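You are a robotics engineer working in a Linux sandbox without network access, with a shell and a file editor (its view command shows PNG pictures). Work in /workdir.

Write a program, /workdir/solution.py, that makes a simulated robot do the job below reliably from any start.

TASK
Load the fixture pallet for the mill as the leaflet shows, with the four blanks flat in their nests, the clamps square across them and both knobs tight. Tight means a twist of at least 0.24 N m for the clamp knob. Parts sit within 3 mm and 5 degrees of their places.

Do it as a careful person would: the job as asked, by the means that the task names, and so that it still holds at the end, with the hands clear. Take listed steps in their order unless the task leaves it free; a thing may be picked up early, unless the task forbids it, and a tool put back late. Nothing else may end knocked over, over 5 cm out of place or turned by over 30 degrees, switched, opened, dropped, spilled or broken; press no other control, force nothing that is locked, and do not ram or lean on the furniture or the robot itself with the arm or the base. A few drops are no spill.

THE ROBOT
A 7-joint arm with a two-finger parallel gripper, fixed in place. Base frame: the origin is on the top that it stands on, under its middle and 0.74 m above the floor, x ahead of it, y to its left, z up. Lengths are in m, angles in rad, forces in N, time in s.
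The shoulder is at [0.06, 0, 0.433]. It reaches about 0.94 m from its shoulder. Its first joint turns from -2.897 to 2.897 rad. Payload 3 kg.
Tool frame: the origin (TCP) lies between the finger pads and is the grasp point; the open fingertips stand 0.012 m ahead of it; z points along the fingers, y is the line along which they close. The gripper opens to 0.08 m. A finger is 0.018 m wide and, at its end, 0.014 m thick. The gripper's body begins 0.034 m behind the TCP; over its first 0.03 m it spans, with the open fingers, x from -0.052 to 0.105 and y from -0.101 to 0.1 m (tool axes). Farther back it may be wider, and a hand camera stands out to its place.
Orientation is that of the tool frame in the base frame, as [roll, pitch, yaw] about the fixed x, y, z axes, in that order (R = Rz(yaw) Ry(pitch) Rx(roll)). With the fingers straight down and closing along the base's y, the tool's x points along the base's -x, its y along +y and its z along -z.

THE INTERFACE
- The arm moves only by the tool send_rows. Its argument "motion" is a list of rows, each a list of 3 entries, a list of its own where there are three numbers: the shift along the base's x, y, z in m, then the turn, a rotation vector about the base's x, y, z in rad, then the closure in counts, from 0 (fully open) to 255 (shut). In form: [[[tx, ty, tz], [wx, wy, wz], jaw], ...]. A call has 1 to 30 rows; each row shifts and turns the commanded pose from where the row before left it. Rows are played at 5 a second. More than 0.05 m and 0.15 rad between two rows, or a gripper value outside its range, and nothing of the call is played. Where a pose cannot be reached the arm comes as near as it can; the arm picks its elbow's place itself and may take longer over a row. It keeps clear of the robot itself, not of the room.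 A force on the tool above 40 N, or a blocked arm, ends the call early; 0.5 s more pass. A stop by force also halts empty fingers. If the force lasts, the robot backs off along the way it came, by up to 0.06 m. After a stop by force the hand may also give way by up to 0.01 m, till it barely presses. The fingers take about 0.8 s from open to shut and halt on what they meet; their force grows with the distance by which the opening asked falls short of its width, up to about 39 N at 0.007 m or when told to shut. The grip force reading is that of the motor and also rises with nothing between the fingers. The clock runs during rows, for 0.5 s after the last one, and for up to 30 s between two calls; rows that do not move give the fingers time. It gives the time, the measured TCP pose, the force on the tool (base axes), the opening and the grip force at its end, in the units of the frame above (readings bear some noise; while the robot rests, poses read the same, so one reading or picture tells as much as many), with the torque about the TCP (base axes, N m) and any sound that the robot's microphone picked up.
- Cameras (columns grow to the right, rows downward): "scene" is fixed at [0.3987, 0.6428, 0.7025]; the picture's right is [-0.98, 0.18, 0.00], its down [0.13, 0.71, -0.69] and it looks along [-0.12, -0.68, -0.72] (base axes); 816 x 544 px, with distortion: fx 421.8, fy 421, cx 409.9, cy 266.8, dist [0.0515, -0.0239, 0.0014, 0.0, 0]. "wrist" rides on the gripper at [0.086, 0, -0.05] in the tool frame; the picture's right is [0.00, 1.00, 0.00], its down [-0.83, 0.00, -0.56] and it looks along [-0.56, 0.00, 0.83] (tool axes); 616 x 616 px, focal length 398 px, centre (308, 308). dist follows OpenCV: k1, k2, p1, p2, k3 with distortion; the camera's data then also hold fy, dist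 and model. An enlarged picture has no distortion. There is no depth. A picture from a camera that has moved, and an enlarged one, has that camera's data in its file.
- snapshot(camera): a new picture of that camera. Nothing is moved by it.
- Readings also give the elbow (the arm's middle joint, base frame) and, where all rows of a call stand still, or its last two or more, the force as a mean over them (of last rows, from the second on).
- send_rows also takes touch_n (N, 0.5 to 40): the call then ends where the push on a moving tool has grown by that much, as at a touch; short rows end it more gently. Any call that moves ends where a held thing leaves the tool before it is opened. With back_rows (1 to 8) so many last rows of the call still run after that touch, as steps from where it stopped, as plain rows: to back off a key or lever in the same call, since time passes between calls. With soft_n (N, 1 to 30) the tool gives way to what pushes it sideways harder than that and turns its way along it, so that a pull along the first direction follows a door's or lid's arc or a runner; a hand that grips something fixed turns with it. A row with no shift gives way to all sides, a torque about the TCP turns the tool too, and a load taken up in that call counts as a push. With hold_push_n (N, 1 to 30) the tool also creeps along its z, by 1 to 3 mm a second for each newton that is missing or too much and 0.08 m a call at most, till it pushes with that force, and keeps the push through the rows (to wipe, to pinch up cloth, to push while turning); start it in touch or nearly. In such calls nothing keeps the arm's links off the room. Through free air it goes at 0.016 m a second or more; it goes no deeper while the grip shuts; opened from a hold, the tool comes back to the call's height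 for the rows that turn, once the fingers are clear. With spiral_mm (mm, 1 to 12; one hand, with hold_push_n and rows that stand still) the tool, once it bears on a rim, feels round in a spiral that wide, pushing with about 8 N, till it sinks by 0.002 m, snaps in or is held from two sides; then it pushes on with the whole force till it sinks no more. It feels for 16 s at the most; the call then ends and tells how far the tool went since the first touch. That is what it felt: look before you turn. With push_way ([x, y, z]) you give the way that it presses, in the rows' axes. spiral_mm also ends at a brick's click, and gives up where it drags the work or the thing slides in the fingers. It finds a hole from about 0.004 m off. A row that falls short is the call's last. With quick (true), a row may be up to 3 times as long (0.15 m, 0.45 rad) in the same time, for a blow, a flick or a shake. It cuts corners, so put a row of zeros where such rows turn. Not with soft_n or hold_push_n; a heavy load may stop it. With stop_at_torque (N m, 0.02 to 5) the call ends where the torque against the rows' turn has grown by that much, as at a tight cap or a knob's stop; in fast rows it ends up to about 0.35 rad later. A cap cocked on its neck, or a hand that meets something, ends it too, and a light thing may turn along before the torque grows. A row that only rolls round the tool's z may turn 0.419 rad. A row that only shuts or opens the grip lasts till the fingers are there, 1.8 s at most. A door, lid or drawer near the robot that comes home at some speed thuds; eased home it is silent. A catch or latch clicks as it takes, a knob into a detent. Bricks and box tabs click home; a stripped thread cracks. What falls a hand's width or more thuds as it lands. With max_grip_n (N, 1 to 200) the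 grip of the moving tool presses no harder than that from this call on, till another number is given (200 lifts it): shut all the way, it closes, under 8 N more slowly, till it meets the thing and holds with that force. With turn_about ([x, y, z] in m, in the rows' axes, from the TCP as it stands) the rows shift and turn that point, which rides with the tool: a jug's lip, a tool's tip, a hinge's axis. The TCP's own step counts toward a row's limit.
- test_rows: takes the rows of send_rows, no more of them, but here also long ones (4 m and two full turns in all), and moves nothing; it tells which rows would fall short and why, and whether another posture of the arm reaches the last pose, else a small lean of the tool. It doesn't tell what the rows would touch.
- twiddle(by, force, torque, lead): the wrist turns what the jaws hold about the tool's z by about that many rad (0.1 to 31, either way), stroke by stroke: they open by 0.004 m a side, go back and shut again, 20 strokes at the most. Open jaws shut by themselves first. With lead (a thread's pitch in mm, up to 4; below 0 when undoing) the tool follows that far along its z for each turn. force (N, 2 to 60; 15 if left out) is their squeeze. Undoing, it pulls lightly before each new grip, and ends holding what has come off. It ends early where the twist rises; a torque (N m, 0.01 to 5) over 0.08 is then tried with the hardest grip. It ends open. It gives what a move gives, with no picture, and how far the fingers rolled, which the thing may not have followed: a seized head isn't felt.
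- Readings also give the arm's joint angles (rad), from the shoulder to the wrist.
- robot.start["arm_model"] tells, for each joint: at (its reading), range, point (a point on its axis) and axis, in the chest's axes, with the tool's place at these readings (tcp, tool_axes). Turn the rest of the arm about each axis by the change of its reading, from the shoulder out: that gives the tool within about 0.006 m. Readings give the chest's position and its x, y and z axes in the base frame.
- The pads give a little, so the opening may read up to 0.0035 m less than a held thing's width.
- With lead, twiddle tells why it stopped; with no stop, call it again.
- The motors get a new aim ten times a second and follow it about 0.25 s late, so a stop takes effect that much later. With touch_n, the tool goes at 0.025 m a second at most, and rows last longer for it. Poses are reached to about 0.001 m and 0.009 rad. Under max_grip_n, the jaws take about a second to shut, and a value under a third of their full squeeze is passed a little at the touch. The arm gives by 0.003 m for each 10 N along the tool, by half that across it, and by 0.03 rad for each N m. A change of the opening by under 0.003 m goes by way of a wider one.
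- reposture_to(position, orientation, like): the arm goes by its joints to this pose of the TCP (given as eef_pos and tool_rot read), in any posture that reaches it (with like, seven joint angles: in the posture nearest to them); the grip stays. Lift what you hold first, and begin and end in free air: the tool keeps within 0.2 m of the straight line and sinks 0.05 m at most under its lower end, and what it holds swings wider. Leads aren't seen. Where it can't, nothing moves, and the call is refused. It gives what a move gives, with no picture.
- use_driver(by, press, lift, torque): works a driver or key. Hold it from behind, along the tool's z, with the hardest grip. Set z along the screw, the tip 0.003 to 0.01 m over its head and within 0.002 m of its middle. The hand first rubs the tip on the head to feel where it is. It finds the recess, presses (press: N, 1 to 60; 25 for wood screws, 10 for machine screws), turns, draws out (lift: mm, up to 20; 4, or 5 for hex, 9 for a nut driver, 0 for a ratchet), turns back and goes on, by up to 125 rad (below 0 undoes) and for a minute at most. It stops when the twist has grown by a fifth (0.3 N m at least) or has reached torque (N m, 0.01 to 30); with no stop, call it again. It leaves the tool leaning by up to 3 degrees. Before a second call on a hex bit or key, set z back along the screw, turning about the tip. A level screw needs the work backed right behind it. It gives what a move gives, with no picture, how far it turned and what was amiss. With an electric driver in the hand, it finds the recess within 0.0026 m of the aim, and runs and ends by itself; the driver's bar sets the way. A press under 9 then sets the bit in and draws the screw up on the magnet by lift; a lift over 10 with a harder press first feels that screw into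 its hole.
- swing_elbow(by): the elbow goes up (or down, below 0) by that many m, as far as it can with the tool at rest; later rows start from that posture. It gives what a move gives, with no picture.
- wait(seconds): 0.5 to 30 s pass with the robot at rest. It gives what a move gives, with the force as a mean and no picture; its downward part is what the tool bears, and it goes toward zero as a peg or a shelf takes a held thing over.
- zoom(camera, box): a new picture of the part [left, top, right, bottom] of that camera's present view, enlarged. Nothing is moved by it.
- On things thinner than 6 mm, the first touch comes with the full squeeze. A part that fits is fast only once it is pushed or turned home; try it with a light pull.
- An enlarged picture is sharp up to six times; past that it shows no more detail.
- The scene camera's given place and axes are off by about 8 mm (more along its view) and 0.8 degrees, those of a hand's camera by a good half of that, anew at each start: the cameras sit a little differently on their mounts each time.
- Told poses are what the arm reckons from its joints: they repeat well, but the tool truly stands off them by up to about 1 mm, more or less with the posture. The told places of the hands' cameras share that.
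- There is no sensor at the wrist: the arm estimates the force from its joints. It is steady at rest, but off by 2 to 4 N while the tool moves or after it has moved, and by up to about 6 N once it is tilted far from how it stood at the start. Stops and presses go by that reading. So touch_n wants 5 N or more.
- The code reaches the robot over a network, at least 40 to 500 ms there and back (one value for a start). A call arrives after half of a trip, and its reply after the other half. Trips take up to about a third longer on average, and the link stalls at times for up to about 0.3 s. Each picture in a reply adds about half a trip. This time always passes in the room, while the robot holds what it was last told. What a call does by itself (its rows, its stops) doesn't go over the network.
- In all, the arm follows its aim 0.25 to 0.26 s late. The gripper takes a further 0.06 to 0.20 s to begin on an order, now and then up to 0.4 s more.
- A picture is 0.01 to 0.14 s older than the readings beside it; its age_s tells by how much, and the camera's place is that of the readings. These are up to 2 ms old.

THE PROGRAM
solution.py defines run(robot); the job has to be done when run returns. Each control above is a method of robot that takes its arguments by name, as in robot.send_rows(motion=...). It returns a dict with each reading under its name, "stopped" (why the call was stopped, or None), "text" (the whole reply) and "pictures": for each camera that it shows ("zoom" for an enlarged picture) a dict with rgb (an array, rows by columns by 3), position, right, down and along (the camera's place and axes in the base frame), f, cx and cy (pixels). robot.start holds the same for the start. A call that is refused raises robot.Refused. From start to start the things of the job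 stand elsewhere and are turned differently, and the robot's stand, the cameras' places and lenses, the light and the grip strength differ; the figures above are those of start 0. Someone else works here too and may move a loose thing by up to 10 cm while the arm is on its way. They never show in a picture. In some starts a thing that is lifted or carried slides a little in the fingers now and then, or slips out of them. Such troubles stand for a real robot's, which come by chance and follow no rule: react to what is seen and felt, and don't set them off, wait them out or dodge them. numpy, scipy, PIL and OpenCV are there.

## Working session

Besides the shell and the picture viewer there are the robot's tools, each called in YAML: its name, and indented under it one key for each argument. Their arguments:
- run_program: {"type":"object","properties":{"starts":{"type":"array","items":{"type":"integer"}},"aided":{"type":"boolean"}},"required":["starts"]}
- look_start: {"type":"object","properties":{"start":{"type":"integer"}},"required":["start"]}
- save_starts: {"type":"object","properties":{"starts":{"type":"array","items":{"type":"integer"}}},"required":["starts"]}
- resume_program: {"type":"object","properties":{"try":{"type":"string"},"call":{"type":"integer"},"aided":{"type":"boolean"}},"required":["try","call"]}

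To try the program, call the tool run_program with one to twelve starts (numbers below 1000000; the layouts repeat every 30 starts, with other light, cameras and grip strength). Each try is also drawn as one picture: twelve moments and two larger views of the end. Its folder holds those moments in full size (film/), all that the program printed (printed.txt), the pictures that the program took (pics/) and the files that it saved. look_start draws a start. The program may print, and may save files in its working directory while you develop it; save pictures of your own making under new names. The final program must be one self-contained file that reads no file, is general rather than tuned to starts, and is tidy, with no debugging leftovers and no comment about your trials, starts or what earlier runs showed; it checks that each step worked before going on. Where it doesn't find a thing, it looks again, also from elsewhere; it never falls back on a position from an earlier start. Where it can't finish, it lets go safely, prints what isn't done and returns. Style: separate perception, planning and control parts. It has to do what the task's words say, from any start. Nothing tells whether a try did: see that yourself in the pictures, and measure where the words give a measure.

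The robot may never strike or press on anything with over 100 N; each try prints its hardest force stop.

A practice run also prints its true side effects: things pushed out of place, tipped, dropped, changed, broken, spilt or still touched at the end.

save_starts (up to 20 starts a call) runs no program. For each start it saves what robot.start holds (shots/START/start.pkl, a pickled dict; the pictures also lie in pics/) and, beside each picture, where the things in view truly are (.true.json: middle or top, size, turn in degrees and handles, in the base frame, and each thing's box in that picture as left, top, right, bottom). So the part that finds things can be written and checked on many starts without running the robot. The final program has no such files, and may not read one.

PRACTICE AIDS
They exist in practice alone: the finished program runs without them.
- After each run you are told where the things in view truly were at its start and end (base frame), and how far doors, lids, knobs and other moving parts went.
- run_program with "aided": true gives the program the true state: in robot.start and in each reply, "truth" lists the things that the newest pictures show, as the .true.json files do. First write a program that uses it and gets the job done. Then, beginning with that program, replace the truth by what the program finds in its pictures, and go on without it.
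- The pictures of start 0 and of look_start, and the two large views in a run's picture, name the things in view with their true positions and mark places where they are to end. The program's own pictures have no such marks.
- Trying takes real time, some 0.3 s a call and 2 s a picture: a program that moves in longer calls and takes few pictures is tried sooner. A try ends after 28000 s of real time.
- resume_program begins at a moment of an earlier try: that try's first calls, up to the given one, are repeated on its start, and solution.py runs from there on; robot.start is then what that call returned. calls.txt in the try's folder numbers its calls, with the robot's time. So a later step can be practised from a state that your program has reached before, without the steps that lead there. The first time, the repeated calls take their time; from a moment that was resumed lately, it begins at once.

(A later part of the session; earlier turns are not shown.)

```bash
cd /workdir/dev; cat p3_planning.py
```

```text
# ======================================================================================
# Planning: what stands where, how to grip a part, and how to get there
# ======================================================================================

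@dataclass(eq=False)
class Thing:
    kind: Kind
    pose: np.ndarray
    fitted: bool = False


@dataclass(eq=False)
class Seat:
    """A part's place in the pallet's frame (mm), and how far above it the part first meets its guide."""
    kind: Kind
    x: float
    y: float
    z: float
    lead_in: float
    yaw: float = 0.0
    thing: Thing = None

    def pose(self, pallet):
        return pallet @ level_pose(self.x * MM, self.y * MM, self.z * MM, self.yaw)


def leaflet_steps():
    """The seats of the leaflet's steps, in its order."""
    studs = (STUD_X, -STUD_X)
    return ([Seat(PIN, x, y, 6, 14) for x, y in CORNERS]
            + [Seat(NEST_BAR, 0, HOLE_Y, 20, 14), Seat(NEST_BAR, 0, -HOLE_Y, 20, 14, np.pi)]
            + [Seat(POST, 0, 0, 12, 8)]
            + [Seat(BLANK, x, 0, 32, 6, np.pi / 2) for x in NEST_X]
            + [Seat(CLAMP, x, 0, 44, STUD_TOP - 44) for x in studs]
            + [Seat(COLLAR, x, 0, 58, STUD_TOP - 58) for x in studs]
            + [Seat(KNOB, x, 0, 68, STUD_TOP - 68) for x in studs])


class Bench:
    """What is known of the work place."""

    def __init__(self):
        self.pallet = None
        self.things = []
        self.leaflet = []       # as boxes, with the wall behind it

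    @property
    def level(self):
        return self.pallet[2, 3] if self.pallet is not None else 0.0

    def loose(self, kind):
        return [thing for thing in self.things if thing.kind is kind and not thing.fitted]

    def boxes(self, but=None):
        boxes = placed(self.pallet, PALLET.boxes) if self.pallet is not None else []
        for thing in self.things:
            if thing is not but:
                boxes += placed(thing.pose, thing.kind.boxes)
        return boxes + self.leaflet

    def taken(self, kind, pose):
        """Whether a part at that pose would be inside something known, other than a pin in its rack."""
        rack = next(iter(self.loose(RACK)), None) if kind is PIN else None
        point = apply(pose, [(0, 0, 3 * MM)])
        return any(box_distance(box, point)[0] < 2 * MM for box in self.boxes(but=rack))

    def move_pallet(self, pose):
        for thing in self.things:
            if thing.fitted:
                thing.pose = pose @ inverse(self.pallet) @ thing.pose
        self.pallet = pose


def stance(position, heading, tilt=0.0):
    """The tool with its fingers down, its camera looking toward the heading, the fingers tilted that way."""
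    return level_pose(*position, heading) @ pose_of(turn=(0, np.pi - tilt, 0))


def bearing_of(point):
    return np.arctan2(point[1] - SHOULDER[1], point[0] - SHOULDER[0])


def bench_point(bearing, reach):
    return np.array([SHOULDER[0] + reach * np.cos(bearing), SHOULDER[1] + reach * np.sin(bearing), 0])


def standoff(tool, distance=0.06):
    """The tool drawn back along its fingers."""
    return shifted(tool, -distance * tool[:3, 2])


def heading_of(tool):
    return np.arctan2(-tool[0, 1], tool[1, 1])


def wrist_turn(tool):
    """The heading as the last joint has to give it, counted from straight away from the shoulder."""
    return wrap(heading_of(tool) - bearing_of(tool[:3, 3]) - 45 * DEG) + 45 * DEG


def viewpoint(point, distance, heading, tilt):
    """The tool's pose that has the point in the middle of the picture."""
    tool = stance((0, 0, 0), heading, tilt)
    return shifted(tool, point - apply(tool @ NOMINAL_MOUNT, (0, 0, distance)))


def reach_margin(tool):
    """Roughly how far the pose is inside the arm's reach, in m."""
    flange = tool[:3, 3] - 0.207 * tool[:3, 2]
    outward = flange - SHOULDER
    outward -= (outward @ tool[:3, 2]) * tool[:3, 2]
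    wrist = flange - 0.088 * outward / np.linalg.norm(outward) - SHOULDER
    turn = wrist_turn(tool)
    return min(0.719 - np.linalg.norm(wrist), np.linalg.norm(wrist[:2]) - 0.11,
               0.1 * (turn + 112 * DEG), 0.1 * (202 * DEG - turn))


def skin(boxes, spacing):
    """Points spread over the faces of the boxes."""
    points = []
    for centre, half in boxes:
        grid = np.array(list(product(*[np.linspace(-h, h, int(2 * h / spacing) + 2) for h in half])))
        points.append(apply(centre, grid[(np.abs(np.abs(grid) - half) < 1e-9).any(axis=1)]))
    return np.vstack(points)


BODY_SKIN = skin(HAND_BODY, 9 * MM)
OPEN_HAND_SKIN = np.vstack([BODY_SKIN, skin(finger_boxes(0.08), 12 * MM)])


def clearance(points, boxes, level=-np.inf):
    """The least distance from the points to the boxes and to the bench top at that level (0.05 m at most)."""
    middle = points.mean(axis=0, keepdims=True)
    spread = np.linalg.norm(points - middle, axis=1).max()
    near = [box for box in boxes if box_distance(box, middle)[0] < spread + 0.05]
    return min([0.05, points[:, 2].min() - level] + [box_distance(box, points).min() for box in near])


@dataclass
class Handling:
    """How a kind is held: the fingertips' height over its underside, and where along it they may be (mm)."""
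    tips: float
    play: float                 # the open fingers' gap on each side
    offsets: tuple = (0,)
    tilts: tuple = (0,)
    pace: float = 0.7           # of the arm's usual speed, as it is carried


HANDLING = {PIN: Handling(16.5, 5, pace=0.35), NEST_BAR: Handling(4, 3, (0, 8, -8, 20, -20, 35, -35)),
            POST: Handling(18, 5, pace=0.5), BLANK: Handling(3, 3, (28, -28, 36, -36, 44, -44), (0, 6, 11, 16)),
            CLAMP: Handling(3, 5), COLLAR: Handling(2, 5), KNOB: Handling(7, 5)}


@dataclass
class Grip:
    hold: np.ndarray            # the tool in the part's frame, once the fingers have shut
    width: float                # of the part between the pads
    opening: float              # of the fingers as they come and go
    cost: float
    skew: float = 0.0           # the turn by which the part comes into line as they shut

    def tool_at(self, pose):
        return pose @ level_pose(0, 0, 0, self.skew) @ self.hold

    def for_part(self, figures):
        """Six figures meant for fingers that close along the part's y, as they hold for this grip."""
        return np.array(figures)[[1, 0, 2, 4, 3, 5]] if abs(self.hold[0, 1]) > 0.9 else figures


def grips(kind, offsets, tilts, skews=(0,)):
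    """Ways to grip a part from above, the fingers closing along its y."""
    handling = HANDLING[kind]
    headings = (0, np.pi) if kind.period > np.pi else (0,)
    plays = (handling.play, 1.7 if kind.period else 2.5)
    for heading, offset, tilt, skew, play in product(headings, offsets, tilts, skews, plays):
        lean = abs(tilt) * DEG
        height = handling.tips * MM + FINGERTIP * np.cos(lean) + 9 * MM * np.sin(lean)
        footprint = 18 * MM / np.cos(lean) + kind.height * np.tan(lean)
        opening = kind.width / np.cos(skew * DEG) + footprint * np.tan(abs(skew) * DEG) + 2 * play * MM
        if opening <= 0.08 and not (skew and offset):
            yield Grip(stance((offset * MM, 0, height), heading, tilt * DEG), kind.width, opening,
                       abs(offset) / 20 + abs(tilt) / 10 + abs(skew) / 5 + (play < handling.play), skew * DEG)


def usual_grips(kind):
    return list(grips(kind, HANDLING[kind].offsets, HANDLING[kind].tilts))


def rib_grips():
    """Grips on a nest bar's middle rib. They are shallow, but the hand takes no room beside the bar."""
    return [Grip(stance((0, -7 * MM, 12.8 * MM + FINGERTIP), heading), RIB_WIDTH, RIB_WIDTH + 7 * MM, 6.0)
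            for heading in (-np.pi / 2, np.pi / 2)]


def strain(bench, thing, tool, opening):
    """What it costs to have the open hand at that pose: near nothing with room all round, inf if it can't be."""
    margin = reach_margin(tool)
    if margin < 0.004:
        return np.inf
    boxes, body = bench.boxes(but=thing), apply(tool, BODY_SKIN)
    if clearance(body, [PLATFORM]) < 10 * MM:
        return np.inf
    fingers = apply(tool, skin(finger_boxes(opening), 5 * MM))
    finger_room, body_room = clearance(fingers, boxes), clearance(body, boxes, bench.level)
    if min(finger_room, body_room) < -1 * MM:
        return np.inf
    return (4 * np.exp(-finger_room / (2 * MM)) + 4 * np.exp(-body_room / (4 * MM)) + 4 * np.exp(-margin / 0.02)
            + abs(wrist_turn(tool)) / np.pi)


@dataclass
class Move:
    """A part taken with a grip and put down at a goal."""
    thing: Thing
    start: np.ndarray           # the part's pose, turned as the grip takes it
    grip: Grip
    cost: float
    goal: np.ndarray = None

    @property
    def pick(self):
        return self.grip.tool_at(self.start)


def ranked(moves):
    return sorted((move for move in moves if np.isfinite(move.cost)), key=lambda move: move.cost)


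def picks(bench, thing, choices):
    """The ways to take a part with one of the grips, the best first."""
    return ranked(Move(thing, start, grip, grip.cost + strain(bench, thing, grip.tool_at(start), grip.opening))
                  for grip in choices for start in alike(thing.pose, thing.kind.period))


def moves_to_seat(bench, thing, seat):
    """Ways to take a part straight to its seat, the best first."""
    kind = thing.kind
    beside = kind is NEST_BAR and apart(thing.pose, seat.pose(bench.pallet)) < 0.06
    moves = []
    for grip in usual_grips(kind) + (rib_grips() if beside else []):
        takes = picks(bench, thing, [grip])
        for goal in alike(seat.pose(bench.pallet), kind.period) if takes else ():
            put = goal @ grip.hold
            cost = strain(bench, thing, put, grip.opening)
            moves += [replace(take, goal=goal, cost=take.cost + cost + abs(wrist_turn(put) - wrist_turn(take.pick)) / 6)
                      for take in takes]
    return ranked(moves)


def is_cramped(bench, seat):
    """Whether the hand has no room at the seat with any of the usual grips."""
    return all(np.isinf(strain(bench, None, goal @ grip.hold, grip.opening))
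               for grip in usual_grips(seat.kind) for goal in alike(seat.pose(bench.pallet), seat.kind.period))


def awkward_picks(bench, thing):
    """Ways to get hold of a part that lies where no square grip reaches it, the best first."""
    kind = thing.kind
    far = min(kind.size[0] / 2 - 14, 44) if kind.period else 0
    return picks(bench, thing, grips(kind, sorted({0, far, -far}), (0, -15, -25, -35, -43, 15, 25),
                                     (0, 15, -15, 28, -28, 40, -40) if kind is CLAMP else (0,)))


def resting_place(bench, thing, hold, opening, points, room):
    """Where on the bare mat to put a part down so that it is easy to take again; None if nowhere."""
    reach = np.linalg.norm(points[:, :2] - SHOULDER[:2], axis=1)
    merit = np.minimum(room, thing.kind.length / 2 + 0.05) - np.maximum(np.abs(reach - 0.42) - 0.08, 0)
    merit -= 0.03 * np.linalg.norm(points - thing.pose[:3, 3], axis=1)
    merit[room < thing.kind.width / 2 + 0.02] = -np.inf
    places = []
    while len(places) < 100 and np.isfinite(merit.max()):
        spot = points[merit.argmax()]
        for pose in alike(level_pose(*spot), 0):
            body = clearance(apply(pose, skin(thing.kind.boxes, 12 * MM)), bench.boxes(but=thing))
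            if body > 10 * MM:
                places.append((strain(bench, thing, pose @ hold, opening) - 100 * merit.max() - 30 * body, pose))
        merit[np.linalg.norm(points - spot, axis=1) < 0.05] = -np.inf
    cost, pose = min(places, key=lambda place: place[0], default=(np.inf, None))
    return pose if np.isfinite(cost) else None


def overview(bench, point, distance):
    """The tool's pose for a picture from above, as near to straight over the point as there is room for."""
    reach = np.linalg.norm(point[:2] - SHOULDER[:2])
    tilt = np.interp(reach, (0.15, 0.35, 0.55, 0.85), (-50, -34, -28, 0)) * DEG
    for extra in np.arange(0, 0.25, 0.04):
        tool = viewpoint(point, distance + extra, bearing_of(point), tilt)
        if clearance(apply(tool, OPEN_HAND_SKIN), bench.boxes() + [PLATFORM]) > 25 * MM:
            break
    return tool


def side_views(bench, point, distance):
    """The tool's poses for pictures of the point, aslant from the left and from the right."""
    poses = []
    for side in (1, -1):
        choices = (viewpoint(point, distance + extra, bearing_of(point) + side * turn * DEG, tilt * DEG)
                   for extra, turn, tilt in product((0, 0.06), (65, 90, 45, 25), (-6, -18, 8)))
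        poses += islice((tool for tool in choices if reach_margin(tool) > 0.015 and
                         clearance(apply(tool, OPEN_HAND_SKIN), bench.boxes() + [PLATFORM, COLUMN]) > 25 * MM), 1)
    return poses


def between(start, end, fractions):
    """Poses on the way between two, turning the way that the last joint allows."""
    swing = wrist_turn(end) - wrist_turn(start)
    swing = (wrap(swing) if abs(swing) > 330 * DEG else swing) + bearing_of(end[:3, 3]) - bearing_of(start[:3, 3])
    rest = turn_between(start, level_pose(0, 0, 0, -swing) @ end)
    poses = []
    for fraction in fractions:
        pose = level_pose(0, 0, 0, swing * fraction) @ pose_of(turn=rest * fraction) @ start
        pose[:3, 3] = start[:3, 3] + fraction * (end[:3, 3] - start[:3, 3])
        poses.append(pose)
    return poses


def extent_of(start, end):
    """How far it is from one pose to the other, in m and rad."""
    tenth = between(start, end, [0.1])[0]
    return np.linalg.norm(end[:3, 3] - start[:3, 3]), 10 * np.linalg.norm(turn_between(start, tenth))


def at_height(tool, height):
    return shifted(tool, UP * max(0.0, height - tool[2, 3]))


def room_along(start, end, shape, boxes):
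    """The least clearance of points that ride with the tool, on the way from one pose to the other."""
    shift, turn = extent_of(start, end)
    sweep = shift + turn * np.linalg.norm(shape[:, :2], axis=1).max() + 1e-6
    least, fraction = np.inf, 0.0
    while fraction < 1:
        room = clearance(apply(between(start, end, [fraction])[0], shape), boxes)
        least, fraction = min(least, room), fraction + max(room - 5 * MM, 10 * MM) / sweep
    return least


def routes(bench, start, end, held=None, load=None):
    """Lists of waypoints from one pose to another, the lowest first: up, across where there is room, and down.

    `load` is the pose of the held thing in the tool's frame.
    """
    boxes = bench.boxes(but=held) + [PLATFORM]
    shape = np.vstack([BODY_SKIN, skin(finger_boxes(0.04), 12 * MM)]
                      + ([apply(load, skin(held.kind.boxes, 12 * MM))] if held else []))
    tight = []
    for lift, inward in product((0.05, 0.1, 0.16, 0.24, 0.34)[not held:], (0, 0.08)):
        across = [shifted(pose, UP * max(0.0, lift - apply(pose, shape)[:, 2].min())) for pose in (start, end)]
        if inward:
            middle = between(*across, [0.5])[0]
            bearing = bearing_of(middle[:3, 3])
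            away = np.sign(np.linalg.norm(middle[:2, 3] - SHOULDER[:2]) - 0.42)
            across.insert(1, shifted(middle, -away * inward * np.array([np.cos(bearing), np.sin(bearing), 0])))
        room = min(room_along(first, second, shape, boxes) for first, second in zip(across, across[1:]))
        if room > 14 * MM:
            yield across + [end]
        elif room > 2 * MM:
            tight.append((room, across + [end]))
    yield from (waypoints for _, waypoints in sorted(tight, key=lambda route: -route[0]))


def retreat(tool):
    """Waypoints that lift a gripped part clear: straight up at first, then the way that the hand came."""
    raised = shifted(tool, 12 * MM * UP)
    return [raised, standoff(raised, 12 * MM + 0.07 * np.linalg.norm(tool[:2, 2]))]
```

```bash
cd /workdir/dev; cat p4_control.py
```

```text
# ======================================================================================
# Control: rows for the arm, the fingers and the camera
# ======================================================================================

class Setback(Exception):
    """A try at a step went wrong; the step may be tried again."""


class Missing(Setback):
    """A part is not where it should be, and has to be looked for round that place."""

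    def __init__(self, thing, why):
        super().__init__(f'the {thing.kind.name} {why}')
        self.thing = thing


class Arm:
    """Sends rows, and keeps track of the pose last commanded (aim) and the pose last read (tool)."""
    ROW_SHIFT, ROW_TURN = 0.045, 0.14
    SHUT = 255

    def __init__(self, robot):
        self.robot, self.camera = robot, Camera()
        self.jaw = 0
        self._note(robot.start)
        self.aim = self.tool

    def _note(self, reply):
        self.tool = pose_of(reply['eef_pos'], Rotation.from_euler('xyz', reply['tool_rot']).as_rotvec())
        self.opening, self.force = reply['grip_width'], np.array(reply['ft_force'])
        self.joints = np.array(reply['joint angles'])
        return reply

    def _rows(self, poses):
        return [[(end[:3, 3] - start[:3, 3]).tolist(), turn_between(start, end).tolist(), self.jaw]
                for start, end in zip([self.aim] + poses, poses)]

    def play(self, poses, **options):
        """Goes through the poses, a row each. Returns why it was stopped, or None."""
        for first in range(0, len(poses), 30):
            part = poses[first:first + 30]
            reply = self._note(self.robot.send_rows(motion=self._rows(part), **options))
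            shift, turn = self.tool[:3, 3] - part[-1][:3, 3], turn_between(part[-1], self.tool)
            if reply['stopped'] or np.linalg.norm(shift) > 12 * MM or np.linalg.norm(turn) > 0.08:
                self.aim = self.tool
                return reply['stopped'] or 'fell short'
            if np.linalg.norm(shift) > 2.5 * MM or np.linalg.norm(turn) > 0.02:
                self.aim = self.tool
            else:
                self.aim = between(part[-1], self.tool, [0.35])[0]
        return None

    def glide(self, waypoints, pace=1.0, **options):
        """Goes straight from waypoint to waypoint, easing in and out of each."""
        poses = []
        for start, end in zip([self.aim] + waypoints, waypoints):
            shift, turn = extent_of(start, end)
            if shift < 1e-5 and turn < 1e-4:
                continue
            rows = int(np.ceil(max(shift / self.ROW_SHIFT, turn / self.ROW_TURN) / pace))
            steps = np.r_[0.3, 0.7, np.ones(rows - 1), 0.6, 0.25] if rows > 1 else np.ones(2)
            poses += between(start, end, np.cumsum(steps) / steps.sum())
        return self.play(poses + [waypoints[-1]], **options)

    def creep(self, end, step, touch):
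        """Goes slowly in a straight line and stops at a touch of so many newtons."""
        rows = max(1, int(np.ceil(extent_of(self.aim, end)[0] / step)))
        return self.play(between(self.aim, end, np.arange(1, rows + 1) / rows), touch_n=touch)

    def feel_in(self, push, spiral):
        """Presses down and feels round for the hole that the held part just misses."""
        self.call('send_rows', motion=self._rows([self.aim] * 2), hold_push_n=push, spiral_mm=spiral,
                  push_way=[0, 0, -1])

    def settle(self, end, within=0.6 * MM):
        """Takes up what is left of the error at a pose in free air."""
        for _ in range(3):
            if (np.linalg.norm(end[:2, 3] - self.tool[:2, 3]) < within
                    and np.linalg.norm(turn_between(self.tool, end)) < 0.007):
                return
            self.aim = between(self.aim, self.tool, [0.6])[0]
            self.play([end, end])

    def can_follow(self, waypoints):
        poses = [pose for start, end in zip([self.aim] + waypoints, waypoints)
                 for pose in between(start, end, np.linspace(0, 1, int(extent_of(start, end)[1] / 1.0) + 2)[1:])]
        try:
            return not self.robot.test_rows(motion=self._rows(poses)).get('would fall short')
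        except self.robot.Refused:
            return False

    def unwind(self):
        """Rolls the hand till the last joint is back in the middle of its range."""
        angle = -self.joints[6]
        self.play([self.aim @ level_pose(0, 0, 0, angle * fraction)
                   for fraction in np.linspace(0, 1, int(abs(angle) / self.ROW_TURN) + 2)[1:]])

    def set_opening(self, opening):
        """Sets the fingers for the rows to come."""
        self.jaw = int(np.clip(round(self.SHUT * (1 - opening / 0.08)), 0, self.SHUT))

    def work_fingers(self, opening):
        """Opens or shuts the fingers with the arm at rest."""
        self.set_opening(opening)
        self._note(self.robot.send_rows(motion=self._rows([self.aim] * 3)))

    def call(self, control, **arguments):
        """Runs one of the robot's own routines, which leaves the hand wherever it ends."""
        reply = self._note(getattr(self.robot, control)(**arguments))
        self.aim = self.tool
        return reply

    def look(self):
        return View(self.camera, self.robot.snapshot(camera='wrist')['pictures']['wrist'], self.tool, self.opening)


class Handler:
    """Takes parts, carries them and puts them in, and checks each of these by sight and touch."""
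    TIGHT = 0.4             # N m, well over the 0.24 N m asked for
    THREAD_LEAD = 1.25      # mm

    def __init__(self, arm, bench):
        self.arm, self.bench = arm, bench
        self.held = None        # the thing in the fingers,
        self.load = None        # its pose in the tool's frame,
        self.grip = None        # and how it was taken

    def way_to(self, end, beyond=()):
        """Waypoints to a pose that the arm can follow, and go on from through those beyond; None if there are none."""
        choices = islice(routes(self.bench, self.arm.tool, end, self.held, self.load), 3 if beyond else 10)
        return next((way for way in choices if self.arm.can_follow([*way, *beyond])), None)

    def travel(self, end):
        """Moves through free air."""
        way = self.way_to(end)
        if not way:
            self.stand_tall()
            way = self.way_to(end)
        if not way:
            raise Setback('the arm finds no way')
        stopped = self.arm.glide(way, HANDLING[self.held.kind].pace if self.held else 1.0)
        self.check_hold()
        if stopped:
            raise Setback(f'the arm was stopped on its way: {stopped}')

    def stand_tall(self):
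        """Draws the hand back and up, and brings the arm into its plainest posture."""
        arm = self.arm
        arm.glide([standoff(arm.aim)], 0.4)
        arm.glide([at_height(arm.aim, 0.25)], 0.4)
        self.check_hold()
        bearing = bearing_of(self.bench.pallet[:3, 3]) if self.bench.pallet is not None else 0.0
        pose = stance(bench_point(bearing, 0.4) + 0.3 * UP, bearing)
        try:
            arm.call('reposture_to', position=pose[:3, 3].tolist(), like=[bearing, 0, 0, 2.4, 0, 0.7, 0],
                     orientation=Rotation.from_matrix(pose[:3, :3]).as_euler('xyz').tolist())
        except arm.robot.Refused:
            arm.call('swing_elbow', by=0.3)
        self.check_hold()

    def look_down_on(self, point, distance):
        if not self.held:
            self.arm.set_opening(0.08)
        self.travel(overview(self.bench, point, distance))
        return self.arm.look()

    def look_round(self, point, distance):
        """Pictures of a point from above and, where the arm gets there, from two sides."""
        views = [self.look_down_on(point, distance)]
        for tool in side_views(self.bench, point, distance):
            if self.way_to(tool):
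                self.travel(tool)
                views.append(self.arm.look())
        return views

    def check_hold(self):
        """Follows the held part, and raises Missing if the fingers no longer stand at its width."""
        if self.held:
            self.held.pose = self.arm.tool @ self.load
            if not -4.5 * MM < self.arm.opening - self.grip.width < 2.5 * MM:
                raise Missing(self.release(), 'is not in the fingers')

    def release(self):
        """Opens the fingers and draws them back."""
        arm, thing, self.held = self.arm, self.held, None
        arm.work_fingers(max(self.grip.opening, arm.opening))
        arm.glide([standoff(arm.aim)], 0.4)
        return thing

    def pick(self, move):
        """Grips the part where a close picture shows it, and lifts it clear."""
        arm, thing, kind = self.arm, move.thing, move.thing.kind
        others = self.bench.boxes(but=thing)
        arm.set_opening(move.grip.opening)
        self.travel(standoff(move.pick))
        fit = fit_level(arm.look(), kind, move.start, 5, others)
        if fit.support < SEEN or abs(wrap(yaw_of(fit.pose) - yaw_of(move.start))) > 15 * DEG:
            raise Missing(thing, 'is not where it was')
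        pick = move.grip.tool_at(fit.pose)
        near = standoff(pick, (move.grip.hold[2, 3] - kind.height - 0.018) / pick[2, 2])
        self.grip = move.grip
        if not arm.glide([near], 0.4):
            arm.settle(near)
            arm.creep(pick, 3 * MM, 8)
        if np.linalg.norm(arm.tool[:3, 3] - pick[:3, 3]) > 2.5 * MM:
            self.release()
            raise Missing(thing, 'could not be reached by the fingers')
        arm.work_fingers(0)
        self.held, self.load = thing, inverse(arm.tool) @ fit.pose @ level_pose(0, 0, 0, move.grip.skew)
        self.check_hold()
        reach = 10 if move.grip.skew else 3
        span = move.grip.for_part((reach, 2, 0, 0, 0, 2 if kind.period else 0))
        fit = fit_pose(arm.look(), kind, thing.pose, span, hiders=others)
        if fit.support > SEEN:
            self.load = inverse(arm.tool) @ fit.pose
        arm.glide(retreat(arm.aim), 0.3)
        self.check_hold()

    def measure_load(self, slide=8):
        """Sees how the part sits in the fingers by now, having slid by so many mm at most. Returns the picture."""
        view, kind = self.arm.look(), self.held.kind
        span, slack = (3, 0, slide, 0, 6, 0), (0.7, 0.5, 3, 0.3, 2, 0.5 if kind.period else 0)
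        fit = fit_pose(view, kind, view.tool @ self.load, self.grip.for_part(span), self.grip.for_part(slack),
                       self.bench.boxes(but=self.held))
        if fit.support < 0.6 * SEEN:
            raise Setback(f'the {kind.name} sits askew in the fingers')
        self.held.pose, self.load = fit.pose, inverse(view.tool) @ fit.pose
        return view

    def line_up(self, seat, goal):
        """Brings the part just over its guide. Returns the tool's pose at which the part will be home."""
        arm, bench = self.arm, self.bench
        lead_in = seat.lead_in * MM
        self.travel(shifted(goal, (lead_in + 0.016) * UP) @ inverse(self.load))
        view = self.measure_load()
        parts = [box for thing in bench.things for box in placed(thing.pose, thing.kind.boxes)]
        pallet = fit_pose(view, PALLET, bench.pallet, (2, 2, 0, 0, 0, 0), (0.3, 0.3, 0, 0, 0, 0), parts)
        if pallet.samples > 60 and pallet.support < 0.2:
            raise Setback('the pallet is not where it was')
        home = pallet.pose @ inverse(bench.pallet) @ goal @ inverse(self.load)
        entry = shifted(home, (lead_in + 4 * MM) * UP)
        stopped = arm.creep(entry, 4 * MM, 10)
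        self.check_hold()
        if stopped:
            raise Setback(f'something is in the way of the {seat.kind.name}')
        arm.settle(entry)
        self.check_hold()
        return home

    def height_left(self, seat, home, goal):
        """How far the part still is over its goal: by the hand's pose, and by a picture where that is in doubt."""
        self.check_hold()
        if abs(self.arm.tool[2, 3] - home[2, 3]) > 1.2 * MM:
            self.measure_load(max(8, seat.lead_in + (home[2, 3] - self.arm.tool[2, 3]) / MM + 2))
        return self.held.pose[2, 3] - goal[2, 3]

    def insert(self, seat, goal):
        """Lowers the part into its seat till it bears there."""
        arm = self.arm
        for _ in range(3):
            home = self.line_up(seat, goal)
            past_home = shifted(home, -4 * MM * UP)
            arm.creep(past_home, 1.2 * MM, 10)
            left = self.height_left(seat, home, goal)
            if left > 1.5 * MM:
                arm.feel_in(12, 3)
                arm.creep(shifted(arm.aim, (past_home[2, 3] - arm.aim[2, 3]) * UP), 1.2 * MM, 10)
                left = self.height_left(seat, home, goal)
            if abs(left) < 1.5 * MM:
                return
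            arm.glide([shifted(arm.aim, (seat.lead_in * MM + 0.01) * UP)], 0.2)
            self.check_hold()
        raise Setback(f'the {seat.kind.name} does not go into its place')

    def screw_on(self, seat, goal):
        """Sets the knob on its stud and turns it down till it is tight."""
        arm = self.arm
        home = self.line_up(seat, goal)
        arm.creep(home, 0.7 * MM, 7)
        self.check_hold()
        knob, self.held = self.held, None
        knob.pose = goal
        tight = False
        for _ in range(8):
            stopped = arm.call('twiddle', by=31, lead=self.THREAD_LEAD, torque=self.TIGHT)['stopped']
            arm.work_fingers(max(arm.opening, KNOB.width + 12 * MM))
            tight = 'torque asked for' in (stopped or '')
            if tight:
                break
            arm.settle(stance((*home[:2, 3], max(arm.tool[2, 3], home[2, 3])), heading_of(arm.tool)))
        depth = home[2, 3] - arm.tool[2, 3]
        arm.glide([standoff(arm.aim)], 0.4)
        arm.unwind()
        if not tight or depth < -3 * MM:
            raise Missing(knob, 'did not screw down tight')

    def free_ground(self):
        """Looks for bare mat within easy reach."""
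        bearing = bearing_of(self.bench.pallet[:3, 3]) - 25 * DEG
        return bare_mat(self.look_down_on(bench_point(bearing, 0.4), 0.45), self.bench.level)

    def set_down(self, ground):
        """Puts the held part down on the mat."""
        goal = resting_place(self.bench, self.held, inverse(self.load), self.grip.opening, *ground)
        if goal is None:
            raise Setback(f'there is no room to put the {self.held.kind.name} down')
        return self.put_down(goal)

    def put_down(self, goal):
        """Lowers the held part onto level ground, and lets go."""
        self.travel(shifted(goal, 0.015 * UP) @ inverse(self.load))
        self.arm.creep(shifted(goal, -4 * MM * UP) @ inverse(self.load), 1.2 * MM, 7)
        self.check_hold()
        self.held.pose = goal
        return self.release()
```

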